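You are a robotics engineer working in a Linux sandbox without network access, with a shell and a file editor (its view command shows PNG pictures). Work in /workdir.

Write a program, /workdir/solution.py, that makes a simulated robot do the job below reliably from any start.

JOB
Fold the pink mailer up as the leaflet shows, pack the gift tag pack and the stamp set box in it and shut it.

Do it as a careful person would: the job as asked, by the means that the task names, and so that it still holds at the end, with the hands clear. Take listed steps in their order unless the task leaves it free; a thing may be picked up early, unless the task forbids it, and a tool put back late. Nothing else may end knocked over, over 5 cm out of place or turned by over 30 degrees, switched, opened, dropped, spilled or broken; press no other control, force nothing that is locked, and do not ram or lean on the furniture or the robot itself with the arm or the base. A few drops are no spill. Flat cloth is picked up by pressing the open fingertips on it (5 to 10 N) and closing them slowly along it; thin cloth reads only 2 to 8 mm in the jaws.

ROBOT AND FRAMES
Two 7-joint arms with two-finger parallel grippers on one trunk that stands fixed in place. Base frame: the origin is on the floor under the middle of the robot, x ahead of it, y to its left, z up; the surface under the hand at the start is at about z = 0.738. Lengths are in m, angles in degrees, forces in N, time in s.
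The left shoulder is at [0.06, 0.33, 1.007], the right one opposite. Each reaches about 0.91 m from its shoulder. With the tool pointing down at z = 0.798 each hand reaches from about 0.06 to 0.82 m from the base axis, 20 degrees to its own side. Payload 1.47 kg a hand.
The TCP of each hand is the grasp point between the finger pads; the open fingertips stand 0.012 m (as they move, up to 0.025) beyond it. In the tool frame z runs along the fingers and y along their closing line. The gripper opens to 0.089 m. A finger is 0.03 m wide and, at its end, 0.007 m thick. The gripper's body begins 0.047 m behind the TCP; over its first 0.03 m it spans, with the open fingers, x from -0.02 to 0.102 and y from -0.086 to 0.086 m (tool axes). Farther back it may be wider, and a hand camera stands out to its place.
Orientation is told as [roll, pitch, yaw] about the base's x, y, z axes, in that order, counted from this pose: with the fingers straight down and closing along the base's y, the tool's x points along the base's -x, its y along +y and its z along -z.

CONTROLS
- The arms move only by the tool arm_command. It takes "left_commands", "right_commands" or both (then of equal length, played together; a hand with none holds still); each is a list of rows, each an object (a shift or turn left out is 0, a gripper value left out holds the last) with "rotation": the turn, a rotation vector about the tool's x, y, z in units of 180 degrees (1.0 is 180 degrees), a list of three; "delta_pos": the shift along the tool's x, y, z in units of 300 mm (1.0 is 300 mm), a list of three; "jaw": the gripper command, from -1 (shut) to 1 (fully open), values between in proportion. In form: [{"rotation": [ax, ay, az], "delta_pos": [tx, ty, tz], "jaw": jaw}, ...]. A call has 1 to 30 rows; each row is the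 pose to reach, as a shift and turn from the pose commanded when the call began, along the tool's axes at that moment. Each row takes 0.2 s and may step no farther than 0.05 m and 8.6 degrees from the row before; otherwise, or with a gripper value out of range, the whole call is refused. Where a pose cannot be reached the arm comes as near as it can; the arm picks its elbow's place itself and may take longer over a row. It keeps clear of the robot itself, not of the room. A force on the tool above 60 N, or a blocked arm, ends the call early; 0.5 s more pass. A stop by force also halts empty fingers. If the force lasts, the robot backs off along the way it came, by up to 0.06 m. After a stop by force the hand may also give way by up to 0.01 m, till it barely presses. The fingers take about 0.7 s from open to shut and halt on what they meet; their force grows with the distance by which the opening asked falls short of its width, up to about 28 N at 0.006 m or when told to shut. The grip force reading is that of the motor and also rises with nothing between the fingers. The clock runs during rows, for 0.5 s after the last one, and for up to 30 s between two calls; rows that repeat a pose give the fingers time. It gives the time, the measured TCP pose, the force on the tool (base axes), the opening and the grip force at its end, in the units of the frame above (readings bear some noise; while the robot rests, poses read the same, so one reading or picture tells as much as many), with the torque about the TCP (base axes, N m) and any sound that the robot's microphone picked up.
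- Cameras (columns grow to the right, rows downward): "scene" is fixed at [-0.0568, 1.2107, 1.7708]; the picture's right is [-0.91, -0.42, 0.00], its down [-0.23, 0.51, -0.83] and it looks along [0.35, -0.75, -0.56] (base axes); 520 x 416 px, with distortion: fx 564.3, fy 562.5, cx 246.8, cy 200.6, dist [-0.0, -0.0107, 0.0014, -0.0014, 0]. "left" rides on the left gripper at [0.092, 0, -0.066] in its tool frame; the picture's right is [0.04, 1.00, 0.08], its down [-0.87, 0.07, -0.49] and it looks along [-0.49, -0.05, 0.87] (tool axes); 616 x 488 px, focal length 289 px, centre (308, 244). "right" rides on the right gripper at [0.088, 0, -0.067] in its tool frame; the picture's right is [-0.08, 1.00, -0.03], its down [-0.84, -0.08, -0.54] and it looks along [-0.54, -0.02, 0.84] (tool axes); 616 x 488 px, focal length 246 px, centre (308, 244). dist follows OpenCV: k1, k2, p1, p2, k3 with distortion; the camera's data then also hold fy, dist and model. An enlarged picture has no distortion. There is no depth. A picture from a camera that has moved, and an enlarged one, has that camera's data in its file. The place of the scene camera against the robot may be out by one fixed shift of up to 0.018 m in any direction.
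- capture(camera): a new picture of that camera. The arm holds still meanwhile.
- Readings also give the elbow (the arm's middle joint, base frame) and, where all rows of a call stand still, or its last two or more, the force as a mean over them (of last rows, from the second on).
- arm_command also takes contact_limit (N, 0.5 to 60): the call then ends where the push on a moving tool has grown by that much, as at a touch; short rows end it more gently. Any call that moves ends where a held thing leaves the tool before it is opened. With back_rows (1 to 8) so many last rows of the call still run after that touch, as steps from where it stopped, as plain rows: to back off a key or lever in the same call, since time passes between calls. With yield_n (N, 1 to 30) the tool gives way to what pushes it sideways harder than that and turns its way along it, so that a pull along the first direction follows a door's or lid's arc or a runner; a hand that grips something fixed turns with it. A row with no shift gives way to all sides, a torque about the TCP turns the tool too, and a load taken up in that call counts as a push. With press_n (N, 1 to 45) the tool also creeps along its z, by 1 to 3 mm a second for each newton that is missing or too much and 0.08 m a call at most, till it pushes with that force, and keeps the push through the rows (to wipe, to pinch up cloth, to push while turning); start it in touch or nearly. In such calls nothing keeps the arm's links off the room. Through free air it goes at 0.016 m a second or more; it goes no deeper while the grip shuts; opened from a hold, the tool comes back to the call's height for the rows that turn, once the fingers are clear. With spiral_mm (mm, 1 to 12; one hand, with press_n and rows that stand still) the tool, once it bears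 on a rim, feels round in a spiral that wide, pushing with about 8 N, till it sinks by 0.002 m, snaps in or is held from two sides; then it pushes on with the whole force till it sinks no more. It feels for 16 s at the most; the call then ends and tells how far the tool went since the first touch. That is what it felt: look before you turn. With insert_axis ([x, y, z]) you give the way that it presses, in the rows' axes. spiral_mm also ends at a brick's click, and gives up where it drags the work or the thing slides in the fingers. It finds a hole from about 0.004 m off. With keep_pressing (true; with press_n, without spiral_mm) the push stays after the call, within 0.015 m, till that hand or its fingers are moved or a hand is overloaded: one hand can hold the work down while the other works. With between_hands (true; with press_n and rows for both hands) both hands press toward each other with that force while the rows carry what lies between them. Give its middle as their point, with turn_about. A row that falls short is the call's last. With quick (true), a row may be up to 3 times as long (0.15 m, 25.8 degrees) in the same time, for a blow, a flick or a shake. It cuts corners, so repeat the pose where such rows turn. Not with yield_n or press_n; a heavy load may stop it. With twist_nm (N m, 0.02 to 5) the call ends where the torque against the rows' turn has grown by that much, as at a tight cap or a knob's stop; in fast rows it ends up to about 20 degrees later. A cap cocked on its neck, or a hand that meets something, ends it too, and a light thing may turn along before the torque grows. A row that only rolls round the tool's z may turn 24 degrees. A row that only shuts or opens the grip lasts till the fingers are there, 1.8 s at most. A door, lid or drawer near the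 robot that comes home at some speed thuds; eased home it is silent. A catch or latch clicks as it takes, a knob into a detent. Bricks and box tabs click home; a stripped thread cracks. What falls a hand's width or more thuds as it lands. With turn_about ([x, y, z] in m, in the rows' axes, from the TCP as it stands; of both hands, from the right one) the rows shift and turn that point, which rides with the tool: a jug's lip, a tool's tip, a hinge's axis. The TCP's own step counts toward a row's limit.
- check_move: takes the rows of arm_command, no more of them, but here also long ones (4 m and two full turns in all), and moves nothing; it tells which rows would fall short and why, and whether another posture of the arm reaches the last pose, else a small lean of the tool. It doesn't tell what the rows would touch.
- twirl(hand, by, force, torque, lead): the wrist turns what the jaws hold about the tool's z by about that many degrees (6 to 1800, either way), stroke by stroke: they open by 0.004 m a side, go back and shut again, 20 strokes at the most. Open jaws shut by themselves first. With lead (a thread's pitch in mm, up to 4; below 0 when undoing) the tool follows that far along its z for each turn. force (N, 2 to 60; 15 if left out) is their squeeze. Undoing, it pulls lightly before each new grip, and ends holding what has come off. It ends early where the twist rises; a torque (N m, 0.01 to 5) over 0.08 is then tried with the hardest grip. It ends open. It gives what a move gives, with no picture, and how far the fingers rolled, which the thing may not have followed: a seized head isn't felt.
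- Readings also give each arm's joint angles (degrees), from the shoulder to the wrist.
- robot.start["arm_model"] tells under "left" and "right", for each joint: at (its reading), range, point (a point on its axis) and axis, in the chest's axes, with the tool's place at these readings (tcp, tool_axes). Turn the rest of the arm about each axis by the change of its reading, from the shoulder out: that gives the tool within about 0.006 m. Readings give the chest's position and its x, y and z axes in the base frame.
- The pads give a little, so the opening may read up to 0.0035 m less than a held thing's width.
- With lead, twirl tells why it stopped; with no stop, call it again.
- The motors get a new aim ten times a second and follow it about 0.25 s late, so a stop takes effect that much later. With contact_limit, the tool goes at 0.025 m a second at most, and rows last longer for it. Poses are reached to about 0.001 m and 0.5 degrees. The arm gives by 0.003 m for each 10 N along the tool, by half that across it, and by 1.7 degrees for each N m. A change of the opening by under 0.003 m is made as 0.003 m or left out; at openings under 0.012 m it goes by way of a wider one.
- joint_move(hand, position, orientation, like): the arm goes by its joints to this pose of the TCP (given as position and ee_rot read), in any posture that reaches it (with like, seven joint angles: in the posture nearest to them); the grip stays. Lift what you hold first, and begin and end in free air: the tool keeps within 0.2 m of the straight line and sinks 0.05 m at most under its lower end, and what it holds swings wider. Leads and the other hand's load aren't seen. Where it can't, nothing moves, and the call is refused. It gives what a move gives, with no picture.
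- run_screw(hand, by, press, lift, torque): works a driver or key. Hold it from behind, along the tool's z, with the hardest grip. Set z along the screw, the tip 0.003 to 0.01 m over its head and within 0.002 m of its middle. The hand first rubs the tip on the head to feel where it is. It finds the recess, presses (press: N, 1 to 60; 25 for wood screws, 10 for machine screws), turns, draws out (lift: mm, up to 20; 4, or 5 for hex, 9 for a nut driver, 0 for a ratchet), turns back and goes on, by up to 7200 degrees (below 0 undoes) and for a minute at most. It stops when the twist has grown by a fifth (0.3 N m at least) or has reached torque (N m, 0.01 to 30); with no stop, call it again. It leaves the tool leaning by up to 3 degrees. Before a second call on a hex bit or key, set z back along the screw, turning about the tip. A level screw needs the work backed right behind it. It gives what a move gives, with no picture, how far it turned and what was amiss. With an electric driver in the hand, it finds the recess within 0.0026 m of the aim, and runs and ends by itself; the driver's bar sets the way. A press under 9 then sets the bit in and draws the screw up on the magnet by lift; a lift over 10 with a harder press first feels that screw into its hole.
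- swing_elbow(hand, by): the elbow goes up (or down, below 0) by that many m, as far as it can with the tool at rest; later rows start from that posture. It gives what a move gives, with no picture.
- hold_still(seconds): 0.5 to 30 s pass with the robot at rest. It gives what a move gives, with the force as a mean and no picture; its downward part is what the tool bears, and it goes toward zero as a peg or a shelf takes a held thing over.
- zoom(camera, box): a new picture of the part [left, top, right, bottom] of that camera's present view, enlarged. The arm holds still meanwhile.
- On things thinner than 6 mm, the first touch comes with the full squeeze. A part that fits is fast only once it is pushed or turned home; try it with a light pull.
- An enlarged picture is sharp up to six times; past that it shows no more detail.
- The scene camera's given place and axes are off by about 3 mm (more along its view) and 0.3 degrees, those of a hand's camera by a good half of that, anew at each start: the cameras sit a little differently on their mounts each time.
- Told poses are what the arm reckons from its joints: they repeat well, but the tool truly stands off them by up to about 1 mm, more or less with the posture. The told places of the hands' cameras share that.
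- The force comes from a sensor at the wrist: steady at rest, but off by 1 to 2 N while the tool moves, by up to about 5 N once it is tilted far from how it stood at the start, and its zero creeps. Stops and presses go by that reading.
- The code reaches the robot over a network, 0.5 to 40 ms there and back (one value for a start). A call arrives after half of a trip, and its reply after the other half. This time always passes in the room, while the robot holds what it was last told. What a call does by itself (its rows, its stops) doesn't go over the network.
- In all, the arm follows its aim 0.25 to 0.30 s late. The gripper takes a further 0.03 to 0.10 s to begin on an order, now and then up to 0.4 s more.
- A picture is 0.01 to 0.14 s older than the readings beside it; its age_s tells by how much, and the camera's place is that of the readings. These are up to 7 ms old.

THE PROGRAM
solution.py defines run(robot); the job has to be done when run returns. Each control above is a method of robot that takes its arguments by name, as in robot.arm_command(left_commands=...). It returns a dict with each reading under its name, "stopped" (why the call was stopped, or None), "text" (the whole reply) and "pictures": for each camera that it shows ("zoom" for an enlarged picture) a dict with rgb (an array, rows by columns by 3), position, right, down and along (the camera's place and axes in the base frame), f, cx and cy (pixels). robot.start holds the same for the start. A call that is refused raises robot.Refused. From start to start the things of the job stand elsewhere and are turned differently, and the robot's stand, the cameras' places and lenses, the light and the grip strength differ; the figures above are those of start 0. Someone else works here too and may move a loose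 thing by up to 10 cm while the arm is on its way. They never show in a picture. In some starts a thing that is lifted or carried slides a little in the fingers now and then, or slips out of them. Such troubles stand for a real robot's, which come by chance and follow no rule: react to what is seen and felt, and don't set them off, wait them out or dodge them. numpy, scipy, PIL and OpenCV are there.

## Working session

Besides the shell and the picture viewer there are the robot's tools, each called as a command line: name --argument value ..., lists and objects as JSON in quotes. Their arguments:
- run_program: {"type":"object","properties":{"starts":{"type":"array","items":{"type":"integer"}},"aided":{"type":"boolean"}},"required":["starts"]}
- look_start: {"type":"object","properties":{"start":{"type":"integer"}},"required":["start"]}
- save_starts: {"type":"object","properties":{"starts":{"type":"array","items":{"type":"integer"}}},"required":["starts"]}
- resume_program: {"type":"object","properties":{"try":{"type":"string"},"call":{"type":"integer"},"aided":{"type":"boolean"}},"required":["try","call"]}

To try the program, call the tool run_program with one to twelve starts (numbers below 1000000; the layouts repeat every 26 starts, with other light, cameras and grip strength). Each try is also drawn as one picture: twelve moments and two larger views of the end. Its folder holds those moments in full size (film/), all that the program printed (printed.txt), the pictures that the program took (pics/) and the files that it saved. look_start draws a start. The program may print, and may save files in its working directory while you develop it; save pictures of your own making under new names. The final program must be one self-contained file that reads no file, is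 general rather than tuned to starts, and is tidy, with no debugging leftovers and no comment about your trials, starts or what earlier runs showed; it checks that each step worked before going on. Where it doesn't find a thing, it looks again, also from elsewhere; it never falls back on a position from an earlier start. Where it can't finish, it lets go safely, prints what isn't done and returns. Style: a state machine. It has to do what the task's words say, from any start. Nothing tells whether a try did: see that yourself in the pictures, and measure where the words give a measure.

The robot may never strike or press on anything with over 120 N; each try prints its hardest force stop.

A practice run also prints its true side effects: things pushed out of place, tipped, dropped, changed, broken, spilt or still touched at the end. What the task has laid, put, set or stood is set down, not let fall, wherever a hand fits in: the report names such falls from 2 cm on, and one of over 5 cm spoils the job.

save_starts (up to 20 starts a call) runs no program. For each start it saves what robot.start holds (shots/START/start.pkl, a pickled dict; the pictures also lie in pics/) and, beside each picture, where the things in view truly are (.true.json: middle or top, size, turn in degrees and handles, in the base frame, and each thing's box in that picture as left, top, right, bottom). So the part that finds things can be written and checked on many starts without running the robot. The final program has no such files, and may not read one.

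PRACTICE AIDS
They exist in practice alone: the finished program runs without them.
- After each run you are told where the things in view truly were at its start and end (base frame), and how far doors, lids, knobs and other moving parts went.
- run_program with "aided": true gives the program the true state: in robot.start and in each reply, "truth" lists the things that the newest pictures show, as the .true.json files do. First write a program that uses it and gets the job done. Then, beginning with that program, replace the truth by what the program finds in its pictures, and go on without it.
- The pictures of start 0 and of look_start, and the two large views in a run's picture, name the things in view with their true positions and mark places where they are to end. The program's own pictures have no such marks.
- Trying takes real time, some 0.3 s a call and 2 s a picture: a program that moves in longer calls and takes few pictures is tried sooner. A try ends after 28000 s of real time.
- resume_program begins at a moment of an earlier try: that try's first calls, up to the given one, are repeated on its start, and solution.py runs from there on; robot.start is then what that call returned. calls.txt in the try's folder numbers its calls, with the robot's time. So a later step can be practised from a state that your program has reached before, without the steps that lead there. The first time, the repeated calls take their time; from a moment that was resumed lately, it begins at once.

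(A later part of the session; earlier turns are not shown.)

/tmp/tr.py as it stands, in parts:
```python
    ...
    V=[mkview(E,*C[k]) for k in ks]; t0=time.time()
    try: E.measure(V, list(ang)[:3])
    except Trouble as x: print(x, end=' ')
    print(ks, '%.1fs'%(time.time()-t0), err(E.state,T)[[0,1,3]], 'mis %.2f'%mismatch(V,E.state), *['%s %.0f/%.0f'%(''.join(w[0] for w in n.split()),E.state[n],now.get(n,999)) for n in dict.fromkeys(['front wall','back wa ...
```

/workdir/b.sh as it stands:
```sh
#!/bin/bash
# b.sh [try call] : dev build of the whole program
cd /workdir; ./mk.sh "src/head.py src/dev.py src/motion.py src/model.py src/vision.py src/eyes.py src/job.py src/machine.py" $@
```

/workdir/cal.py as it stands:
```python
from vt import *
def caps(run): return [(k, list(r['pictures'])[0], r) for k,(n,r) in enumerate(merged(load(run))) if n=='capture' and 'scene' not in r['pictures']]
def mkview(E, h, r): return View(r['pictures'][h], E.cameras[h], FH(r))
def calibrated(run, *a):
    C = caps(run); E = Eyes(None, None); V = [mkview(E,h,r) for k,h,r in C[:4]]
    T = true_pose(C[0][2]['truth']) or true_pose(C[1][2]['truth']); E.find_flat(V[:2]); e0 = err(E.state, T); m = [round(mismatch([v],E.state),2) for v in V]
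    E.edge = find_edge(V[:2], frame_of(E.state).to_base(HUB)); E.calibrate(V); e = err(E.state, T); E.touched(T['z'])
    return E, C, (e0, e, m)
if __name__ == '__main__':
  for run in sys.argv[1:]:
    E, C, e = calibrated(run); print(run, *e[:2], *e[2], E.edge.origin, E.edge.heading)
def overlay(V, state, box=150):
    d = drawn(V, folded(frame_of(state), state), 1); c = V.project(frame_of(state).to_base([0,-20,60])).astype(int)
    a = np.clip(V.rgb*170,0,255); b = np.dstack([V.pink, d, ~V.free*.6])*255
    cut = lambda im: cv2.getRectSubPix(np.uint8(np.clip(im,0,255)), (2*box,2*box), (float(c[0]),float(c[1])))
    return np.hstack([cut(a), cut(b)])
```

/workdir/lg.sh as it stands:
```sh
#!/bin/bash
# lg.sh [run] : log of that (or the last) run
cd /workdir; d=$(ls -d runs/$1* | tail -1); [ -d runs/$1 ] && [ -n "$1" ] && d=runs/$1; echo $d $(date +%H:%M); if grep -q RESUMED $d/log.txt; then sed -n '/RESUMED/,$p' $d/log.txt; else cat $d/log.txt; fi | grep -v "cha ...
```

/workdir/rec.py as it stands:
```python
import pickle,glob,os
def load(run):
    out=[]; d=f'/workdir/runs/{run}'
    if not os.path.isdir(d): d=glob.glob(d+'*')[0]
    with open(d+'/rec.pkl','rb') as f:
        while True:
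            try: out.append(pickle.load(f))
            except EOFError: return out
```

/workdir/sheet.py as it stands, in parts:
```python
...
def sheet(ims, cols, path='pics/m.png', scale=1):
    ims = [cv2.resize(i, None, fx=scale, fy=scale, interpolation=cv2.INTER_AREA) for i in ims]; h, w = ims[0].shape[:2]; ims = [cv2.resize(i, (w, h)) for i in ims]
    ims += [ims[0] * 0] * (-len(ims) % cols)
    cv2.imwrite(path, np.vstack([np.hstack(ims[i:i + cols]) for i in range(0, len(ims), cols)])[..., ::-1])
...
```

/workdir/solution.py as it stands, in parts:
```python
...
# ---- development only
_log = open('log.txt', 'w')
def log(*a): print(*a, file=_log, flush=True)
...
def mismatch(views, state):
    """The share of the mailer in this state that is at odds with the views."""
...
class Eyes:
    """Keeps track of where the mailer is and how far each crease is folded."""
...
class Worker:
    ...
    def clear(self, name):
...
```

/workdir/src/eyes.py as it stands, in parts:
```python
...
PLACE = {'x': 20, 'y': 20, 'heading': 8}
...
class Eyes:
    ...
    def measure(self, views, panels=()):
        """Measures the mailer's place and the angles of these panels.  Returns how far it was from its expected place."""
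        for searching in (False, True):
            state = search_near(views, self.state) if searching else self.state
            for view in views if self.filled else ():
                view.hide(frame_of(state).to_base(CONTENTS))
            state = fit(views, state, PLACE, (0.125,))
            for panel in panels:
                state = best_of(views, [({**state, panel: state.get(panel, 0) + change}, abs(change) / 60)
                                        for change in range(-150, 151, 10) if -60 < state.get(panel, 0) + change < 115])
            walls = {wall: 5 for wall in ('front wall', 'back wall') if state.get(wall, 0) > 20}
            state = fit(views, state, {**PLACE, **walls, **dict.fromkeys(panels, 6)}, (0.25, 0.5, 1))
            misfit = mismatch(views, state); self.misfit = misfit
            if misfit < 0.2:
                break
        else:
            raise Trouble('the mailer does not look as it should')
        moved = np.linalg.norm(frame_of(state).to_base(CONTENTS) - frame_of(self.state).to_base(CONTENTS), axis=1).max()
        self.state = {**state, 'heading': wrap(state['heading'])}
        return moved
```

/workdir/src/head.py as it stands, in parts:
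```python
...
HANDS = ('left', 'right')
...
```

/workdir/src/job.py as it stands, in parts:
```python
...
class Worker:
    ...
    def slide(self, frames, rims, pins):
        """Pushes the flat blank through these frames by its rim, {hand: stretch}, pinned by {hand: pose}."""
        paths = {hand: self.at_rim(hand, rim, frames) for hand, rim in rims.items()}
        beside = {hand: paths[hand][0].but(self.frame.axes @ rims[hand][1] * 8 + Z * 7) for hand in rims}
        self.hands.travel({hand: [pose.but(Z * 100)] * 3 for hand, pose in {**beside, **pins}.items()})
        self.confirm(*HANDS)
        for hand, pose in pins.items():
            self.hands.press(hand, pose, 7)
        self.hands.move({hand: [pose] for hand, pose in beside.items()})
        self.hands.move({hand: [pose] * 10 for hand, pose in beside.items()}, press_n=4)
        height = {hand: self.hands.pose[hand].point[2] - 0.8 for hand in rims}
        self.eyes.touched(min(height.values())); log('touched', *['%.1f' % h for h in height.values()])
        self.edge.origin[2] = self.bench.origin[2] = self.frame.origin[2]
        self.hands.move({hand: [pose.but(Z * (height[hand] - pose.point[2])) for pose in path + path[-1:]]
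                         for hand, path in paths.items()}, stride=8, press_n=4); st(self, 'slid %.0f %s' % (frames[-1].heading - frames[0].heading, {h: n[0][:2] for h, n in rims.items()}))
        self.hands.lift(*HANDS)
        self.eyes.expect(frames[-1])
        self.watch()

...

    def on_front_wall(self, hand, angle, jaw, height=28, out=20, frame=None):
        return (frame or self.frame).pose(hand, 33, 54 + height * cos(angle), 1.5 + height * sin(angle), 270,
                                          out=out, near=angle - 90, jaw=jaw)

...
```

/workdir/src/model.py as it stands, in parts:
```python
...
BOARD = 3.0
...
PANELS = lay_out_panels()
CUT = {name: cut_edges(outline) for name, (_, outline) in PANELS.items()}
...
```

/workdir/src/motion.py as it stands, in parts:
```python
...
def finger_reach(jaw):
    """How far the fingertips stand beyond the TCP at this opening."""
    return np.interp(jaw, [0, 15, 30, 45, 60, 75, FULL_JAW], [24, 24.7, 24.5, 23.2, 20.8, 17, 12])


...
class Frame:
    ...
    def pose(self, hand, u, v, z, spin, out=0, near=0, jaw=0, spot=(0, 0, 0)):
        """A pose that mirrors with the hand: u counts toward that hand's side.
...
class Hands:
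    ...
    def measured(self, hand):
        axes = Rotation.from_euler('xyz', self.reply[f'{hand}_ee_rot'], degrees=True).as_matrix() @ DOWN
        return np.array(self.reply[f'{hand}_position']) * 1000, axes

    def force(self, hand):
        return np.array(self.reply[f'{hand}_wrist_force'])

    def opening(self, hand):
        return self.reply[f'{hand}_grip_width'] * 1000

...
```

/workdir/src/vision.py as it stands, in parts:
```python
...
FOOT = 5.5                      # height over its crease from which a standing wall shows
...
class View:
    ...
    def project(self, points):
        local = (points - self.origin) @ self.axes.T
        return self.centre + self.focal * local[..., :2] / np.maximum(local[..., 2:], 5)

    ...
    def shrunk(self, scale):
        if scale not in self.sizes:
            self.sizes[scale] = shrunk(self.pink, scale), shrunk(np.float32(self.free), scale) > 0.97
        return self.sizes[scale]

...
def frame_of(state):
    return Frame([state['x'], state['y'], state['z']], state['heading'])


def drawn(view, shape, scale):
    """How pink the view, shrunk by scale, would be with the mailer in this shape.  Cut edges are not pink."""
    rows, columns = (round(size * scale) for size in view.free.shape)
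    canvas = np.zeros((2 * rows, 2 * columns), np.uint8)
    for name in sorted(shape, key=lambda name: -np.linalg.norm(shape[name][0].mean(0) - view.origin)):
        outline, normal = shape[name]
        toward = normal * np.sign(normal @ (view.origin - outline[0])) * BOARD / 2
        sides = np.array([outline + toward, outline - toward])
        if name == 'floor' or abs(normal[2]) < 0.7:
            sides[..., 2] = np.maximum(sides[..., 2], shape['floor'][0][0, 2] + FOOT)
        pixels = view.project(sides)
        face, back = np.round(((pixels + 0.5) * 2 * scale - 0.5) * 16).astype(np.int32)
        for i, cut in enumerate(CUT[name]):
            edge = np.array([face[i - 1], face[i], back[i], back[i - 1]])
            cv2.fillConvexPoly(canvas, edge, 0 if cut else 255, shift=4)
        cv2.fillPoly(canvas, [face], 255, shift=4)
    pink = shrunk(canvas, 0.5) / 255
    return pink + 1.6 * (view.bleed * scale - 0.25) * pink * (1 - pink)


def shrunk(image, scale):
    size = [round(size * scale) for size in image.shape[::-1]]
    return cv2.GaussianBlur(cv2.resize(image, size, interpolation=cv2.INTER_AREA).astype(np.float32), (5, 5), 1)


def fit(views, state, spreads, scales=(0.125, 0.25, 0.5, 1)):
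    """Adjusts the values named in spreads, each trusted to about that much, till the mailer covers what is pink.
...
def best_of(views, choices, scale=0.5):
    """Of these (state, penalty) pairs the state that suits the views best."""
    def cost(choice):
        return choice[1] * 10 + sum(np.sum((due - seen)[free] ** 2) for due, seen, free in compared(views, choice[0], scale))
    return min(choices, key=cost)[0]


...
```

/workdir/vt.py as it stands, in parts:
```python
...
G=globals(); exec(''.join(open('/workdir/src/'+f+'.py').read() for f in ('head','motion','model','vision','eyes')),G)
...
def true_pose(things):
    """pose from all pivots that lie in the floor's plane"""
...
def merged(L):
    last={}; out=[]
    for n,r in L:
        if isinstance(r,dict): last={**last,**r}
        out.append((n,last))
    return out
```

```bash
cd /workdir && sed -i 's/on_front_wall/wall_grip/g' src/job.py && cat > calls.py <<'E'
import sys; from vt import *
L=merged(load(sys.argv[1]))
for k in range(int(sys.argv[2]),int(sys.argv[3])+1):
    n,r=L[k]; H=FH(r); s=''
    if n=='capture': continue
    for h in HANDS:
        if len(sys.argv)>4 and h[0] not in sys.argv[4]: continue
        t,a=H.measured(h); s+=' %s tip%s rot%s F%s w%.0f'%(h[0],(t+a[:,2]*finger_reach(H.opening(h))).round(1),np.round(r[h+'_ee_rot']).astype(int),H.force(h),H.opening(h))
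        if len(sys.argv)>4 and 'j' in sys.argv[4]: s+=' %s'%np.round(r[h+'_joint angles']).astype(int)
    print(k,r['time_s'],s,*[l[:300] for l in r['text'].split('\n') if l and not l.startswith(('left_', 'right_', 'chest', 'time_s', 'left joints', 'right joints', 'the forces', 'force', 'mean'))])
E
python3 calls.py 040_start6 10 16 r; python3 calls.py 040_start6 23 26
```

```text
10 11.8  r tip[674.8 161.4 848. ] rot[   7   16 -118] F[0.5 0.2 0.7] w0
11 13.0  r tip[674.7 161.3 848. ] rot[   7   16 -118] F[0.4 0.  0.7] w0
12 14.4  r tip[676.  162.  748.3] rot[   7   16 -118] F[ 0.3 -0.1  0.5] w0
13 17.0  r tip[677.  163.  742.7] rot[   7   17 -118] F[-0.8 -1.1  4.2] w0
14 23.7  r tip[528.   37.7 738.7] rot[   0    3 -160] F[3.3 0.2 4.8] w0
15 25.5  r tip[492.3  30.6 738.6] rot[   0    3 -167] F[ 2.7 -0.5  5.1] w0
16 26.7  r tip[491.1  30.5 759. ] rot[   0    3 -167] F[-0.1 -0.3  0. ] w0
23 32.5  l tip[427.  378.9 749.2] rot[   0    3 -169] F[-0.2 -0.3  0.1] w0 r tip[495.4  35.7 749.8] rot[   0    3 -169] F[ 0.  -0.3 -0.3] w0
24 35.1  l tip[427.8 379.  738.5] rot[   0    3 -169] F[-1.  -0.4  3.2] w0 r tip[495.4  35.5 738.5] rot[   0    3 -169] F[-1.2 -1.3  4.4] w0
25 37.9  l tip[368.  364.6 738.7] rot[   0    3 -165] F[2.4 0.2 4.5] w0 r tip[461.9  27.7 738.7] rot[   0    3 -165] F[2.8 0.  4.3] w0
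26 39.1  l tip[367.3 364.3 759.4] rot[   0    3 -165] F[-0.2 -0.1 -0.1] w0 r tip[460.6  26.6 759.3] rot[   0    3 -165] F[ 0.1 -0.2 -0.2] w0
```

```bash
cd /workdir && python3 - <<'E'
s=open('src/job.py').read()
s=s.replace("height = {hand: self.hands.pose[hand].point[2] - 0.8 for hand in rims}","height = {hand: (pose.point - pose.tcp + self.hands.pose[hand].tcp)[2] for hand, pose in beside.items()}")
s=s.replace("[pose] * 10 for hand, pose in beside.items()}, press_n=4)","[pose] * 8 for hand, pose in beside.items()}, press_n=4)")
open('src/job.py','w').write(s)
E
grep -n "height = {hand" src/job.py | cut -c1-150; grep -c wall_grip src/job.py; ./b.sh
```

```text
121:        height = {hand: (pose.point - pose.tcp + self.hands.pose[hand].tcp)[2] for hand, pose in beside.items()}
7
```

run_program --starts '[6]' --aided true

```text
start 6: the program ran to its end; ended at 225 s after 139 calls; force stops 0; side effects: swap box front is still touched; picture: runs/041_start6/film.png
truly, at the start (base frame, m): pink mailer middle [0.48, 0.185, 0.739], turned -28.0 degrees; gift tag pack middle [0.38, 0.506, 0.746], turned 77.0 degrees; pink mailer inside top [0.482, 0.188, 0.741], turned -28.0 degrees; stamp set box middle [0.528, -0.073, 0.746], turned -127.0 degrees; pink mailer right front ear middle [0.537, 0.06, 0.739], turned to -0.0 degrees (shut 90.0, open 0.0); pink mailer left lid wing middle [0.472, 0.38, 0.739], turned to 0.0 degrees (shut 90.0, open 0.0); pink mailer left back ear middle [0.423, 0.309, 0.739], turned to 0.0 degrees (shut 90.0, open 0.0); pink mailer front wall middle [0.44, 0.111, 0.739], turned to 0.0 degrees (shut 90.0, open 0.0); pink mailer lid middle [0.559, 0.333, 0.739], turned to -0.0 degrees (shut 90.0, open 0.0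); pink mailer back wall middle [0.52, 0.259, 0.739], turned to -0.0 degrees (shut 90.0, open 0.0); pink mailer left outer wall middle [0.375, 0.241, 0.739], turned to -0.0 degrees (shut 90.0, open 0.0); pink mailer left wall top middle [0.345, 0.257, 0.739], turned to 0.0 degrees (shut 90.0, open 0.0); pink mailer tuck flap middle [0.596, 0.402, 0.739], turned to -0.0 degrees (shut 90.0, open 0.0); pink mailer left inner wall middle [0.316, 0.273, 0.739], turned to 0.0 degrees (shut 90.0, open 0.0); pink mailer right outer wall middle [0.585, 0.129, 0.739], turned to -0.0 degrees (shut 90.0, open 0.0); pink mailer right wall top middle [0.615, 0.113, 0.739], turned to 0.0 degrees (shut 90.0, open 0.0)
truly, at the end (base frame, m): pink mailer middle [0.452, 0.209, 0.739], turned 105.0 degrees; gift tag pack middle [0.38, 0.506, 0.746], turned 77.0 degrees; pink mailer inside top [0.449, 0.208, 0.741], turned 105.0 degrees; stamp set box middle [0.528, -0.073, 0.746], turned -127.0 degrees; pink mailer front wall middle [0.506, 0.224, 0.769], turned to 87.9 degrees (shut 90.0, open 0.0); pink mailer left front ear middle [0.505, 0.136, 0.769], turned to 89.5 degrees (shut 90.0, open 0.0); pink mailer left back ear middle [0.439, 0.115, 0.773], turned to 83.7 degrees (shut 90.0, open 0.0); pink mailer left outer wall middle [0.484, 0.095, 0.739], turned to 0.1 degrees (shut 90.0, open 0.0); pink mailer back wall middle [0.394, 0.193, 0.769], turned to 76.7 degrees (shut 90.0, open 0.0); pink mailer right front ear middle [0.46, 0.3, 0.769], turned to 88.8 degrees (shut 90.0, open 0.0); pink mailer lid middle [0.377, 0.188, 0.85], turned to 1.5 degrees (shut 90.0, open 0.0); pink mailer right lid wing middle [0.35, 0.284, 0.85], turned to 0.2 degrees (shut 90.0, open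 0.0); pink mailer left lid wing middle [0.403, 0.093, 0.85], turned to 0.1 degrees (shut 90.0, open 0.0); pink mailer right back ear middle [0.393, 0.283, 0.773], turned to 84.6 degrees (shut 90.0, open 0.0); pink mailer left inner wall middle [0.502, 0.03, 0.74], turned to 0.1 degrees (shut 90.0, open 0.0); pink mailer right outer wall middle [0.421, 0.324, 0.739], turned to 0.1 degrees (shut 90.0, open 0.0)
truly, parts that move: pink mailer right front ear turns from 90 (shut) to 0 (open) degrees: -0 at the start, -28.8 to 152.2 on the way, 88.8 at the end; pink mailer left lid wing turns from 90 (shut) to 0 (open) degrees: 0 at the start, 0 to 0.1 on the way, 0.1 at the end; pink mailer left back ear turns from 90 (shut) to 0 (open) degrees: 0 at the start, -27.8 to 148.7 on the way, 83.7 at the end; pink mailer front wall turns from 90 (shut) to 0 (open) degrees: 0 at the start, 0 to 147.3 on the way, 87.9 at the end; pink mailer lid turns from 90 (shut) to 0 (open) degrees: -0 at the start, -0 to 12 on the way, 1.5 at the end; pink mailer back wall turns from 90 (shut) to 0 (open) degrees: -0 at the start, -0 to 148.1 on the way, 76.7 at the end; pink mailer left outer wall turns from 90 (shut) to 0 (open) degrees: -0 at the start, -0 to 0.6 on the way, 0.1 at the end; pink mailer left wall top turns from 90 (shut) to 0 (open) degrees: 0 at the start, 0 to 0.4 on the way, 0.4 at the end
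```

```bash
cd /workdir && ./lg.sh
```

```text
runs/041_start6 08:42
edge [269.1 158.  741.2] 15.5
touched 738.3
#15 27s slid -49 {'right': [-182. ,  -49.5])} L:F(1 -1 7)e(0 -1 0) R:F(3 2 5) M(389 193 739) -168
touched 737.6 737.8
#25 39s slid 5 {'left': [175., -50.]), 'right': [-175.,  -50.])} L:F(1 3 5) R:F(1 3 5) M(352 181 739) -165
#34 48s press L:F(-2 -6 27) M(348 179 739) -165
#35 52s folded L:F(-3 2 24)e(0 5 0) R:F(0 -3 2)e(-1 -3 1) M(353 180 739) -164 fw=127
#40 63s held 152 L:F(-3 3 23)e(0 5 0) R:F(2 -6 10)e(-1 0 6) M(353 180 739) -164 fw=147 lfe=-29 rfe=-29
  #47 see fw=87/87? lfe=-14/-14 rfe=-13/-14
#52 78s gripped 2.9 M(350 180 739) -164 fw=88 lfe=-14 rfe=-14
#53 84s turned M(500 224 739) 16 fw=100
#54 86s left M(502 223 739) 16 fw=87
#62 93s press side L:F(-5 -5 22) M(506 222 739) 16
#63 97s upright L:F(-4 -3 22)e(1 1 0) M(508 221 739) 16 bw=70 lid=12 tf=3
#64 100s folded L:F(-5 -3 22)e(1 1 0) R:F(1 -2 3)e(0 -1 1) M(508 221 739) 16 bw=125 lid=2 tf=1
#71 112s held 152 L:F(-5 -2 23)e(1 1 0) R:F(2 -1 11)e(0 3 7) M(512 223 739) 17 bw=148 lbe=-28 rbe=-28
#73 118s released L:F(-5 -2 24)e(1 1 0) M(512 223 739) 17 bw=87 lbe=-12 rbe=-12
  #79 see bw=88/87? lbe=-12/-12 rbe=-13/-12
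#83 129s gripped 2.9 M(512 222 739) 17
#84 131s held L:F(1 0 2)e(0 0 1) M(451 211 739) 16 bw=82
#87 136s ear folded L:F(-1 -1 5) R:F(-2 4 1)e(1 1 -1) M(451 211 739) 15 rbe=149
#90 144s ear folded L:F(0 1 2)e(0 1 0) R:F(-2 2 1)e(2 1 -1) M(452 211 739) 16 bw=77 rbe=82 rfe=150
  #95 see rbe=33/82 rfe=90/85
#96 154s held M(451 211 739) 16 rfe=85
#99 159s ear folded R:F(-2 3 1) M(451 211 739) 15 bw=76 rbe=145
#102 167s ear folded R:F(-2 2 1) M(452 211 739) 16 rbe=84 rfe=152
  #107 see rbe=93/84 rfe=93/90
#108 177s left M(451 212 739) 16 rfe=90
#115 183s gripped 2.9 R:F(0 1 1) M(450 213 739) 15
#116 184s held M(451 209 739) 15
#119 190s ear folded M(451 209 739) 16 bw=83 lbe=148
#122 197s ear folded R:F(0 2 0)e(0 -1 0) M(452 210 739) 15 bw=80 lbe=82 lfe=151
  #127 see lbe=87/82 lfe=11/84
#128 206s held M(453 209 739) 15 lfe=84
#131 211s ear folded M(452 209 739) 16 bw=78 lbe=146
#134 218s ear folded R:F(0 1 0)e(0 1 0) M(453 209 739) 15 lbe=85 lfe=152
  #139 see lbe=95/85 lfe=95/89
EXC RuntimeError('guard EARS') ['run:1348', 'run:1306', 'guard:98']
real time 302
```

```bash
cd /workdir && cat > replay.py <<'E'
"""replay.py RUN call... : replays the recorded replies through the run's own program; keeps (views, state before, panels, state after) of each measure"""
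import sys, os, pickle, copy, numpy as np, cv2
sys.path.insert(0,'/workdir')
from rec import load
def measures(run):
    path=f'/tmp/meas_{run}.pkl'
    if os.path.exists(path): return pickle.load(open(path,'rb'))
    L=load(run); src=open(f'/workdir/runs/{run}/solution.py').read().replace("open('log.txt', 'w')","open('/tmp/log.txt', 'w')"); G={'__name__':'x'}; exec(src,G); out={}
    class End(BaseException): pass
    class R:
        class Refused(Exception): pass
        start=L[0][1]; n=0
        def __getattr__(s,name):
            def call(**kw):
                R.n+=1
                if R.n>=len(L): raise End
                assert L[R.n][0]==name,(R.n,name)
                if isinstance(L[R.n][1],str): raise R.Refused(L[R.n][1])
                return L[R.n][1]
            return call
    m=G['Eyes'].measure
    def measure(self,views,panels=(),*a):
        rec=dict(calls=list(range(R.n-len(views)+1,R.n+1)),before=dict(self.state),panels=list(panels),filled=self.filled,cams={h:copy.deepcopy(c.__dict__) for h,c in self.cameras.items()}); out[R.n]=rec
        r=m(self,views,panels,*a); rec['after']=dict(self.state); return r
    G['Eyes'].measure=measure
    try: G['_run'](R())
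    except (End,RuntimeError): pass
    pickle.dump(out,open(path,'wb')); return out
from cal import *
def setup(run,k,_c={}):
    if run not in _c: _c.clear(); _c[run]=measures(run),merged(load(run))
    M,L=_c[run]; rec=M[k]; E=Eyes(None,None); E.state=dict(rec['before']); E.filled=rec['filled']
    for h in HANDS: E.cameras[h].__dict__.update(rec['cams'][h])
    return E,[mkview(E,list(L[c][1]['pictures'])[0],L[c][1]) for c in rec['calls']],rec,[t for c in rec['calls'] for t in L[c][1].get('truth',[])]
if __name__=='__main__':
    from sheet import sheet; ims=[]
    for k in map(int,sys.argv[2:]):
        E,V,rec,T=setup(sys.argv[1],k); S=dict(E.state)
        try: E.measure(V,rec['panels'])
        except Trouble as e: print(e)
        print(k,{p:round(E.state[p]) for p in rec['panels']+['x','y','heading']},'%.2f -> %.2f'%(mismatch(V,S),mismatch(V,E.state)))
        for v in V: ims.append(np.hstack([overlay(v,S,int(os.environ.get('B',150))),overlay(v,E.state,int(os.environ.get('B',150)))[:,2*int(os.environ.get('B',150)):]]))
    sheet(ims,2 if len(ims)>1 else 1,scale=150/int(os.environ.get('B',150)))
E
python3 replay.py 041_start6 95 127
```

```text
95 {'right back ear': 33, 'right front ear': 90, 'x': 452, 'y': 212, 'heading': 15} 0.08 -> 0.00
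127 {'left back ear': 87, 'left front ear': 11, 'x': 451, 'y': 209, 'heading': 15} 0.06 -> 0.01
```

View /workdir/pics/m.png

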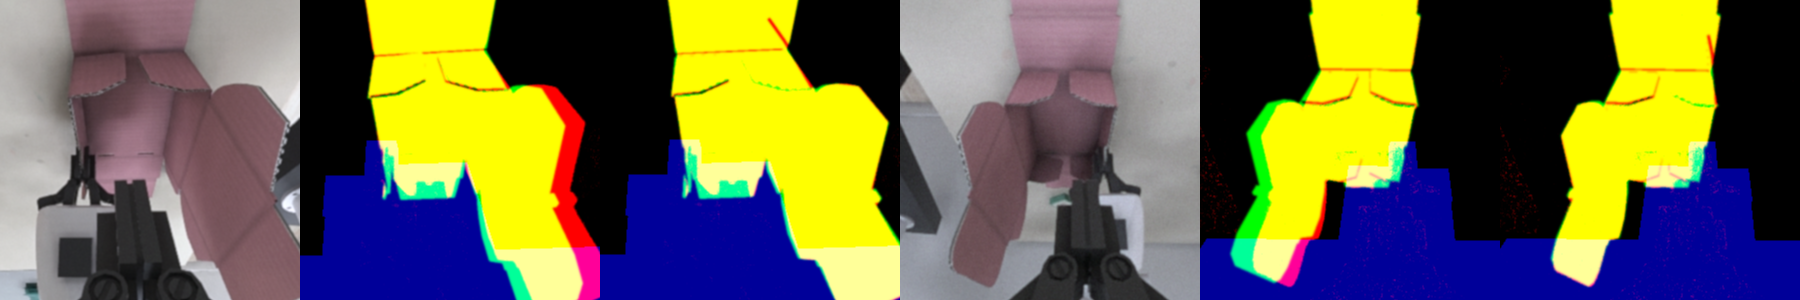

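```bash
cd /workdir && python3 - <<'E'
p='src/vision.py'; s=open(p).read()
old=s[s.index("def drawn("):s.index("def shrunk(image")]
s=s.replace(old,'''def drawn(view, shape, scale):
    """How pink the view, shrunk by scale, would be with the mailer in this shape.  Cut edges are not pink."""
    def pixels(points):
        return np.round(((view.project(points) + 0.5) * 2 * scale - 0.5) * 16).astype(np.int32)
    canvas = np.zeros([2 * round(size * scale) for size in view.free.shape], np.uint8)
    for name in sorted(shape, key=lambda name: -np.linalg.norm(shape[name][0].mean(0) - view.origin)):
        outline, normal = shape[name]
        facing = np.sign(normal @ (view.origin - outline[0]))
        near = outline + normal * facing * BOARD / 2
        face, back = pixels(np.array([near, 2 * outline - near]))
        for i, cut in enumerate(CUT[name]):
            cv2.fillConvexPoly(canvas, np.array([face[i - 1], face[i], back[i], back[i - 1]]), 0 if cut else 255, shift=4)
        cv2.fillPoly(canvas, [face], 255, shift=4)
        if facing < 0 and PANELS[name][0] == 'floor':
            cv2.fillConvexPoly(canvas, pixels(np.r_[near[[0, -1]] - Z * BOARD, near[[-1, 0]] + Z * FOOT]), 0, shift=4)
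    pink = shrunk(canvas, 0.5) / 255
    return pink + 1.6 * (view.bleed * scale - 0.25) * pink * (1 - pink)


''')
s=s.replace("return choice[1] * 10 + sum(","return choice[1] + sum(")
open(p,'w').write(s)
p='src/eyes.py'; s=open(p).read()
old=s[s.index("            state = fit(views, state, PLACE, (0.125,))"):s.index("            misfit = mismatch")]
s=s.replace(old,'''            loose = {**PLACE, **{wall: 5 for wall in ('front wall', 'back wall') if state.get(wall, 0) > 20}}
            state = fit(views, state, loose, (0.125, 0.25, 0.5))
            for panel in panels:
                state = best_of(views, [({**state, panel: state[panel] + change}, min(abs(change), 30) / 2)
                                        for change in range(-150, 151, 10) if -60 < state[panel] + change < 115])
            state = fit(views, state, {**loose, **dict.fromkeys(panels, 6)}, (0.25, 0.5, 1) if panels else (1,))
''')
open(p,'w').write(s)
E
cat > evalm.py <<'E'
"""evalm.py RUN... : re-runs every measure of these runs with the present vision code and prints the notable errors"""
from replay import *
sw = lambda n: n.replace('left','R').replace('right','left').replace('R','right')
for run in sys.argv[1:]:
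    errs=[]; out=[]
    for k in measures(run):
        E,V,rec,tr=setup(run,k); T=true_pose(tr); now={sw(t['name'][12:]): t['now'] for t in tr if 'now' in t}
        try: E.measure(V,rec['panels'])
        except Trouble as x: out.append('%d TROUBLE'%k); continue
        s=''
        if T:
            e=err(E.state,T); e[:2]=(np.r_[e[:2],0]@frame_of(T).axes)[:2]; errs.append(e)
            if abs(e[:2]).max()>2.5 or abs(e[3])>1.3: s+=str(e[[0,1,3]])
        for p in dict.fromkeys(['front wall','back wall',*rec['panels']]):
            if p in E.state and (abs(E.state[p]-now[p])>(4 if 'wall' in p else 9) if p in now else p in rec['panels'] and abs(E.state[p]-rec['before'][p])>9): s+=' %s %.0f/%.0f'%(''.join(w[0] for w in p.split()),E.state[p],now.get(p,999))
        if E.misfit>.1: s+=' mis%.2f'%E.misfit
        if s: out.append('%d %s'%(k,s))
    print(run,'rms',np.sqrt(np.mean(np.square(errs),0)),' | '.join(out))
E
python3 evalm.py 041_start6; sed -i "s/list(ang)\[:3\]/[a for a in list(ang)[:3] if a[5:] .strip() not in ('outer wall','wall top','inner wall')]/g" /tmp/tr.py; python3 /tmp/tr.py 038_start10 None | cut -c1-80 | tail -20
cat > /tmp/un.py <<'E'
import sys; sys.path.insert(0,'/workdir')
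from replay import *
for k,h in ((85,'right'),(117,'left')):
    E,V,rec,tr=setup('041_start6',k); P={h+' back ear':85,h+' front ear':85}; E.state.update(P); E.measure(V,list(P)); print('unfolded ears read',[round(E.state[p]) for p in P])
for k,P in ((29,{'front wall': 88, 'left front ear': -20, 'right front ear': -20}),(57,{'back wall': 88, 'left back ear': -20, 'right back ear': -20})):
    E,V,rec,tr=setup('041_start6',k); E.state.update(P)
    try: E.measure(V,list(P)); print('unfolded wall',[round(E.state[p]) for p in P], err(E.state,true_pose(tr)))
    except Trouble as e: print(e)
E
python3 /tmp/un.py
```

```text
041_start6 rms [0.9 0.6 0.4 0.4] 
(140,) 0.3s [2.4 0.1 1. ] mis 0.00 fw 90/88 bw 80/80 lfe 90/85 lbe 85/82
(159,) 0.2s [0.5 1.4 0.5] mis 0.01 fw 90/89 bw 89/88
(163, 164) 0.1s [-0.2  0.9 -0.2] mis 0.00 fw 90/999 bw 89/999
(169,) 0.1s [ 0.6  1.4 -0.2] mis 0.01 fw 90/89 bw 89/88
(186,) 0.1s [ 2.3  0.4 -0.6] mis 0.01 fw 91/89 bw 91/89
(193, 194) 0.2s [0.1 1.  0. ] mis 0.01 fw 90/999 bw 90/999
(200,) 0.1s [-0.2  1.7 -0.2] mis 0.11 fw 91/89 bw 90/89
(204,) 0.1s [-2.  -0.8 -0.2] mis 0.03 fw 90/89 bw 91/89
(206, 207) 0.2s [0.  1.1 0. ] mis 0.01 fw 90/999 bw 90/999
(216,) 0.1s [-0.5 -0.1  0.7] mis 0.07 fw 90/89 bw 91/89
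(220,) 0.1s [-2.5  1.9 -0. ] mis 0.04 fw 90/89 bw 90/89
(222, 223) 0.2s [ 0.   1.1 -0.1] mis 0.02 fw 90/999 bw 90/999
(228,) 0.1s [ 0.6  0.8 -0.2] mis 0.03 fw 90/89 bw 91/89
(234,) 0.3s [1.4 1.1 0.5] mis 0.03 fw 90/88 bw 90/89 tf 60/999
(245,) 0.5s [ 0.1  1.3 -0.3] mis 0.04 fw 90/88 bw 90/90 llw 98/94
(248, 249) 0.2s [ 0.3  1.1 -0.1] mis 0.02 fw 90/999 bw 90/999
(254,) 0.2s [0.9 0.8 0.1] mis 0.07 fw 90/89 bw 90/90
(261,) 0.5s [ 0.4 -0.2  0.8] mis 0.05 fw 90/88 bw 90/90 rlw 94/93
(267, 268) 0.2s [0.4 0.7 0.2] mis 0.02 fw 90/89 bw 90/999
(285, 286) 0.5s [-0.   1.2  0. ] mis 0.05 fw 90/89 bw 92/91 l 90/91
unfolded ears read [-12, -14]
unfolded ears read [-13, -14]
unfolded wall [1, -2, 1] [ 0.5  0.3  0.2 -0.2]
unfolded wall [0, 1, -1] [ 0.2 -0.7  0.2 -0.2]
```

```bash
cd /workdir && ./b.sh 041_start6 95
```

```text
(no output)
```

resume_program --try "041_start6" --call 95 --aided true

```text
start 6: the program ran to its end; ended at 412 s after 171 calls; force stops 0; side effects: none; picture: runs/042_start6/film.png
truly, at the start (base frame, m): pink mailer middle [0.48, 0.185, 0.739], turned -28.0 degrees; gift tag pack middle [0.38, 0.506, 0.746], turned 77.0 degrees; pink mailer inside top [0.482, 0.188, 0.741], turned -28.0 degrees; stamp set box middle [0.528, -0.073, 0.746], turned -127.0 degrees; pink mailer right front ear middle [0.537, 0.06, 0.739], turned to -0.0 degrees (shut 90.0, open 0.0); pink mailer left lid wing middle [0.472, 0.38, 0.739], turned to 0.0 degrees (shut 90.0, open 0.0); pink mailer left back ear middle [0.423, 0.309, 0.739], turned to 0.0 degrees (shut 90.0, open 0.0); pink mailer front wall middle [0.44, 0.111, 0.739], turned to 0.0 degrees (shut 90.0, open 0.0); pink mailer lid middle [0.559, 0.333, 0.739], turned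 to -0.0 degrees (shut 90.0, open 0.0); pink mailer back wall middle [0.52, 0.259, 0.739], turned to -0.0 degrees (shut 90.0, open 0.0); pink mailer left outer wall middle [0.375, 0.241, 0.739], turned to -0.0 degrees (shut 90.0, open 0.0); pink mailer left wall top middle [0.345, 0.257, 0.739], turned to 0.0 degrees (shut 90.0, open 0.0); pink mailer tuck flap middle [0.596, 0.402, 0.739], turned to -0.0 degrees (shut 90.0, open 0.0); pink mailer left inner wall middle [0.316, 0.273, 0.739], turned to 0.0 degrees (shut 90.0, open 0.0); pink mailer right outer wall middle [0.585, 0.129, 0.739], turned to -0.0 degrees (shut 90.0, open 0.0); pink mailer right wall top middle [0.615, 0.113, 0.739], turned to 0.0 degrees (shut 90.0, open 0.0)
truly, at the end (base frame, m): pink mailer left wall top middle [0.482, 0.129, 0.801], turned to 83.2 degrees (shut 90.0, open 0.0); pink mailer right wall top middle [0.44, 0.294, 0.8], turned to 93.3 degrees (shut 90.0, open 0.0); pink mailer left lid wing middle [0.479, 0.137, 0.775], turned to 91.0 degrees (shut 90.0, open 0.0); pink mailer right lid wing middle [0.441, 0.285, 0.775], turned to 92.5 degrees (shut 90.0, open 0.0); pink mailer left outer wall middle [0.483, 0.126, 0.77], turned to 89.6 degrees (shut 90.0, open 0.0); pink mailer right outer wall middle [0.439, 0.297, 0.77], turned to 89.6 degrees (shut 90.0, open 0.0); pink mailer left inner wall middle [0.481, 0.133, 0.771], turned to 96.1 degrees (shut 90.0, open 0.0); pink mailer right inner wall middle [0.441, 0.29, 0.77], turned to 86.0 degrees (shut 90.0, open 0.0); pink mailer lid middle [0.461, 0.211, 0.798], turned to 91.3 degrees (shut 90.0, open 0.0); pink mailer front wall middle [0.514, 0.225, 0.769], turned to 89.2 degrees (shut 90.0, open 0.0); pink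 mailer back wall middle [0.409, 0.198, 0.77], turned to 91.2 degrees (shut 90.0, open 0.0); mailer leaflet middle [0.815, 0.357, 0.87], turned -81.0 degrees
truly, parts that move: pink mailer right front ear turns from 90 (shut) to 0 (open) degrees: -0 at the start, -28.8 to 152.7 on the way, 89.5 at the end; pink mailer left lid wing turns from 90 (shut) to 0 (open) degrees: 0 at the start, 0 to 158.8 on the way, 91 at the end; pink mailer left back ear turns from 90 (shut) to 0 (open) degrees: 0 at the start, -27.8 to 148.7 on the way, 89.5 at the end; pink mailer front wall turns from 90 (shut) to 0 (open) degrees: 0 at the start, 0 to 147.3 on the way, 89.2 at the end; pink mailer lid turns from 90 (shut) to 0 (open) degrees: -0 at the start, -1.4 to 91.3 on the way, 91.3 at the end; pink mailer back wall turns from 90 (shut) to 0 (open) degrees: -0 at the start, -0 to 148.1 on the way, 91.2 at the end; pink mailer left outer wall turns from 90 (shut) to 0 (open) degrees: -0 at the start, -0 to 90.4 on the way, 89.6 at the end; pink mailer left wall top turns from 90 (shut) to 0 (open) degrees: 0 at the start, 0 to 99.1 on the way, 83.2 at the end
The mailer is folded, packed and shut.
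```

```bash
cd /workdir && ./lg.sh
```

```text
runs/042_start6 08:57
=== RESUMED
  #95 see rbe=84/82 rfe=88/85
#96 160s left M(451 212 739) 15 rfe=85
#103 167s gripped 2.9 M(451 213 739) 15
#104 168s held M(452 209 739) 16
#107 173s ear folded L:F(0 1 1)e(0 2 0) M(451 209 739) 16 bw=83 lbe=146
#110 181s ear folded R:F(0 2 1)e(1 0 1) M(452 209 739) 15 bw=81 lbe=81 lfe=153
  #115 see lbe=86/81 lfe=92/86
#116 191s held M(452 209 739) 16 lfe=86
#119 196s lid pushed M(452 210 739) 16 bw=88
#120 198s lifted R:F(-1 2 1)e(0 0 1) M(453 208 753) 15 t9 row=8
#122 200s lowered R:F(1 1 0)e(1 0 0) M(452 209 739) 15 fw=89 liw=7 low=24 lwt=8 row=1
#123 203s level L:F(-1 0 2)e(-1 0 0) R:F(1 1 0)e(1 0 0) M(452 208 739) 16 bw=84 lbe=90 lfe=90 liw=11 low=90 lwt=78
#124 205s down L:F(-1 0 4)e(0 1 1) M(452 209 739) 15 liw=66 lwt=94
#126 208s g M(452 209 739) 15 liw=103 lwt=77
#127 209s i L:F(0 -1 7)e(0 1 2) M(453 209 739) 15 bw=85 liw=101 lwt=80 heard: click, click
#130 214s pressed 64 L:F(-1 -3 15) R:F(0 3 -1)e(2 2 1) M(455 209 739) 14 bw=88 liw=86 lwt=94
#135 221s left R:F(0 1 0)e(2 1 0) M(454 209 739) 15
#142 228s gripped 3.1 M(455 210 739) 14
#143 229s held M(438 259 741) 16 t2
  #144 see ERR(-1 2 -1) -2
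#146 234s lid pushed R:F(-2 3 1) M(438 258 741) 16 t2 bw=90 fw=90
#147 237s lifted L:F(0 1 3) R:F(-1 2 1)e(0 1 0) M(439 264 754) 14 t9
#149 239s lowered L:F(0 -1 4)e(0 -1 0) R:F(-1 2 0) M(438 262 741) 14 t1 riw=8 row=22 rwt=9
#150 241s level L:F(-2 1 1)e(0 -1 -1) R:F(1 0 3)e(-1 1 1) M(438 262 740) 14 t1 rbe=90 rfe=90 riw=11 row=90 rwt=77
#151 244s down L:F(1 -2 6)e(1 -1 0) R:F(-2 0 2)e(-2 -1 -1) M(438 261 739) 14 riw=60 rwt=99
#153 246s g L:F(1 -1 2)e(1 -1 0) M(438 261 740) 15 riw=101 rwt=79
#154 248s i R:F(-1 0 4)e(-1 0 2) M(439 261 739) 15 riw=99 rwt=81 heard: click, click
#157 253s pressed 65 R:F(3 -5 15) M(439 262 739) 15 riw=96 rwt=83
#162 260s held R:F(-1 1 1)e(0 1 0) M(454 210 741) 16 t1
#164 262s left R:F(-1 2 1)e(0 1 0) M(455 211 739) 16
  #170 gift  [-304.    5.   0.] err[ 2. -1.  0.] -1
#173 272s gripped 13 L:w48.5 R:F(-1 1 0)e(0 1 0) M(455 211 739) 16
#175 276s above L:w48.5 R:F(-1 1 1)e(0 1 0) M(455 211 739) 16
  #176 gift  [-33. -12.  77.] err[ 1. -6. -1.] -1 t7
slid -1.1
#179 281s down 3 L:w48.0 R:F(-1 2 1)e(0 1 0) M(456 211 739) 16
  #182 gift  [-33.  -9.   3.] err[ 1. -3.  0.] 1
  #188 stamp [291.  -8.  0.] err[ 0. -1.  0.] 0
#191 294s gripped 10 M(456 211 739) 16
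#193 298s above M(456 211 739) 16
  #194 stamp [ 35. -11.  77.] err[ 1. -6. -2.] 1 t7
slid -1.3
#197 303s down 4 M(456 212 739) 16
  #200 stamp [35. -7.  3.] err[ 0. -1.  0.] -1
#207 314s gripped 2.9 M(457 212 739) 15
#208 316s held R:F(0 0 5) M(474 133 740) 16 t1
#211 322s tuck gripped R:F(0 0 4) M(474 133 740) 16 t1 lid=-1
#212 327s tuck folded L:F(-1 1 3)e(0 0 1) R:F(1 -1 4) M(474 133 739) 15 bw=89 fw=88 lid=2 tf=121
  #215 see tf=60/121?
#216 336s held R:F(0 0 5) M(474 133 739) 16
#219 341s wing up L:F(-1 -1 1) R:F(2 2 2)e(1 1 0) M(475 132 741) 16 t3 fw=91 llw=88
#220 342s wing pinched L:F(-1 0 1)e(-1 0 0) R:F(3 0 4)e(1 0 0) M(474 131 739) 16 fw=89 llw=161 lid=0 tf=62
  #224 see llw=105/93
#225 353s left M(475 134 739) 15 llw=93
  #231 see ERR(2 2 1) 0
#232 360s gripped 2.9 L:F(0 0 4)e(-1 1 1) R:F(-1 1 1)e(1 0 -1) M(477 135 739) 15 fw=91
#233 362s held L:F(0 0 1)e(-1 1 1) R:F(-1 1 0) M(432 288 741) 16 t2
#236 367s wing up L:F(-2 0 1)e(-1 0 1) R:F(-2 3 1)e(1 0 0) M(431 288 742) 15 t2 lid=2 rlw=87
#237 368s wing pinched L:F(-3 1 1)e(-1 1 2) R:F(-2 3 2)e(1 0 1) M(431 288 740) 15 t1 fw=89 lid=0 rlw=159
  #241 see rlw=102/91
#242 378s held L:F(1 0 2)e(1 -1 1) R:F(-1 2 1) M(451 209 740) 15 t1
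#244 381s left R:F(-1 1 1) M(452 209 739) 15 rlw=91
#250 388s behind R:F(-2 2 2)e(-1 0 0) M(453 210 739) 15
#252 393s caged L:F(1 -1 4)e(0 1 1) R:F(-2 2 2) M(453 210 739) 15 bw=91 lid=13 tf=103
#253 394s half L:F(1 2 4)e(0 2 1) R:F(-2 1 1)e(-1 -1 -1) M(450 209 739) 15 lid=45 tf=117
#254 395s over L:F(1 2 6)e(0 2 2) R:F(-2 0 2)e(0 -1 -1) M(451 209 739) 15 lid=55
#255 396s entered L:F(-2 3 8)e(-1 3 2) R:F(-2 0 1)e(0 -1 -1) M(451 209 739) 15 lid=65 tf=112
#256 401s in L:F(-1 -1 4)e(0 -2 0) R:F(-2 2 1)e(0 -1 -1) M(459 211 739) 14 lid=71 tf=103
#257 402s down L:F(0 -1 5)e(0 1 1) R:F(-2 2 1)e(0 0 -1) M(461 211 739) 14 lid=86 tf=94
#258 403s up R:F(-2 2 1)e(0 -1 -1) M(461 211 739) 14
#260 405s pressed 60 L:F(-1 -1 5) R:F(-2 2 2)e(0 0 -1) M(461 211 739) 14 lid=91 tf=88
  #266 see lid=91/91? tf=90/88?
DONE
real time 409
```

View /workdir/runs/042_start6/film.png

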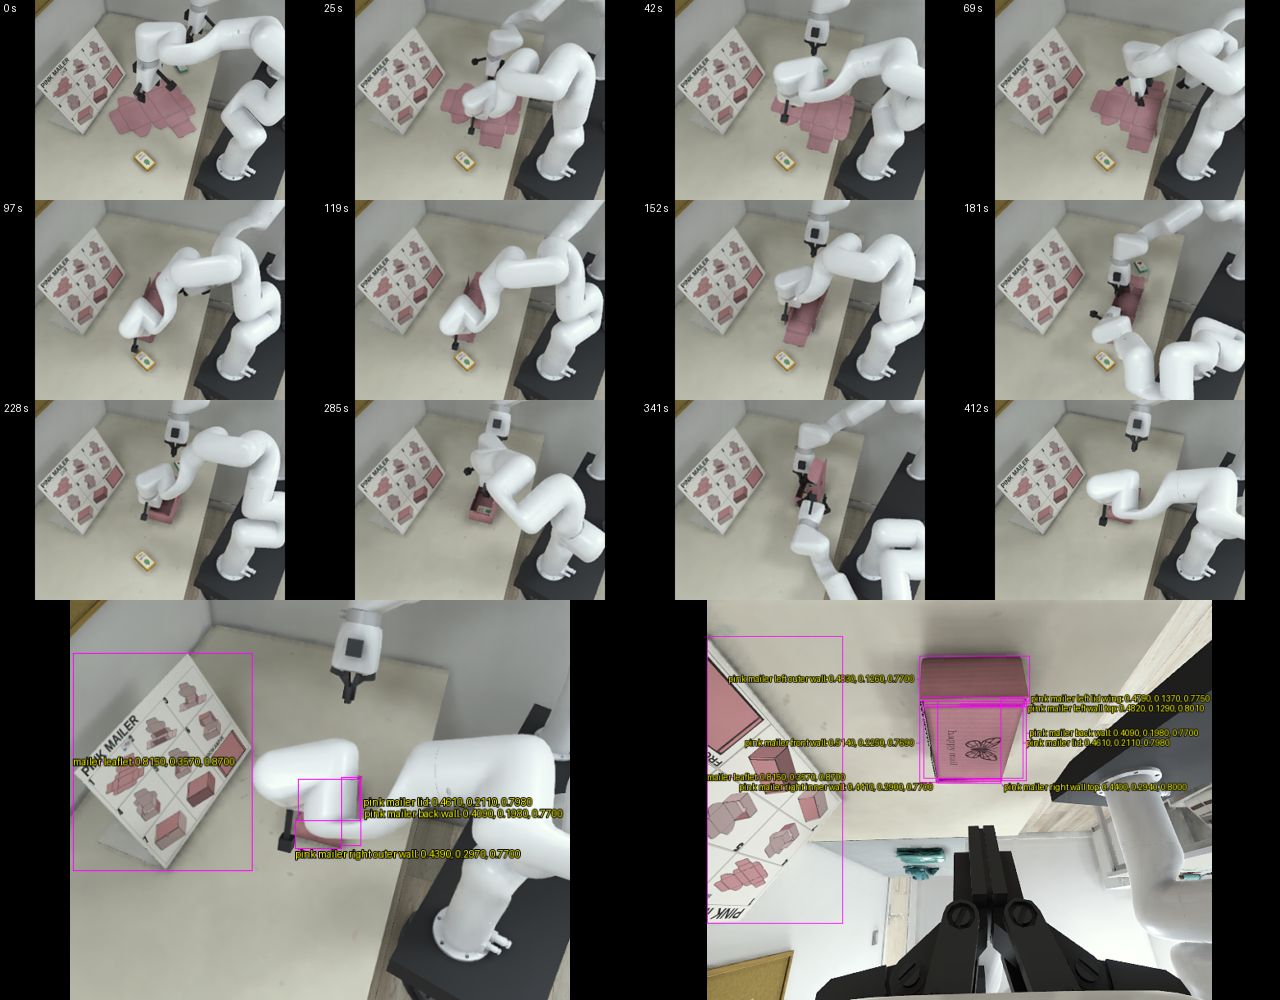

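```bash
cd /workdir; python3 replay.py 042_start6 215 224 241 266
```

```text
The mailer is folded, packed and shut.
215 {'tuck flap': 60, 'x': 474, 'y': 134, 'heading': 15} 0.08 -> 0.03
224 {'left lid wing': 105, 'x': 475, 'y': 133, 'heading': 15} 0.03 -> 0.03
241 {'right lid wing': 102, 'x': 433, 'y': 286, 'heading': 16} 0.02 -> 0.02
266 {'lid': 91, 'tuck flap': 90, 'x': 462, 'y': 211, 'heading': 14} 0.48 -> 0.02
```

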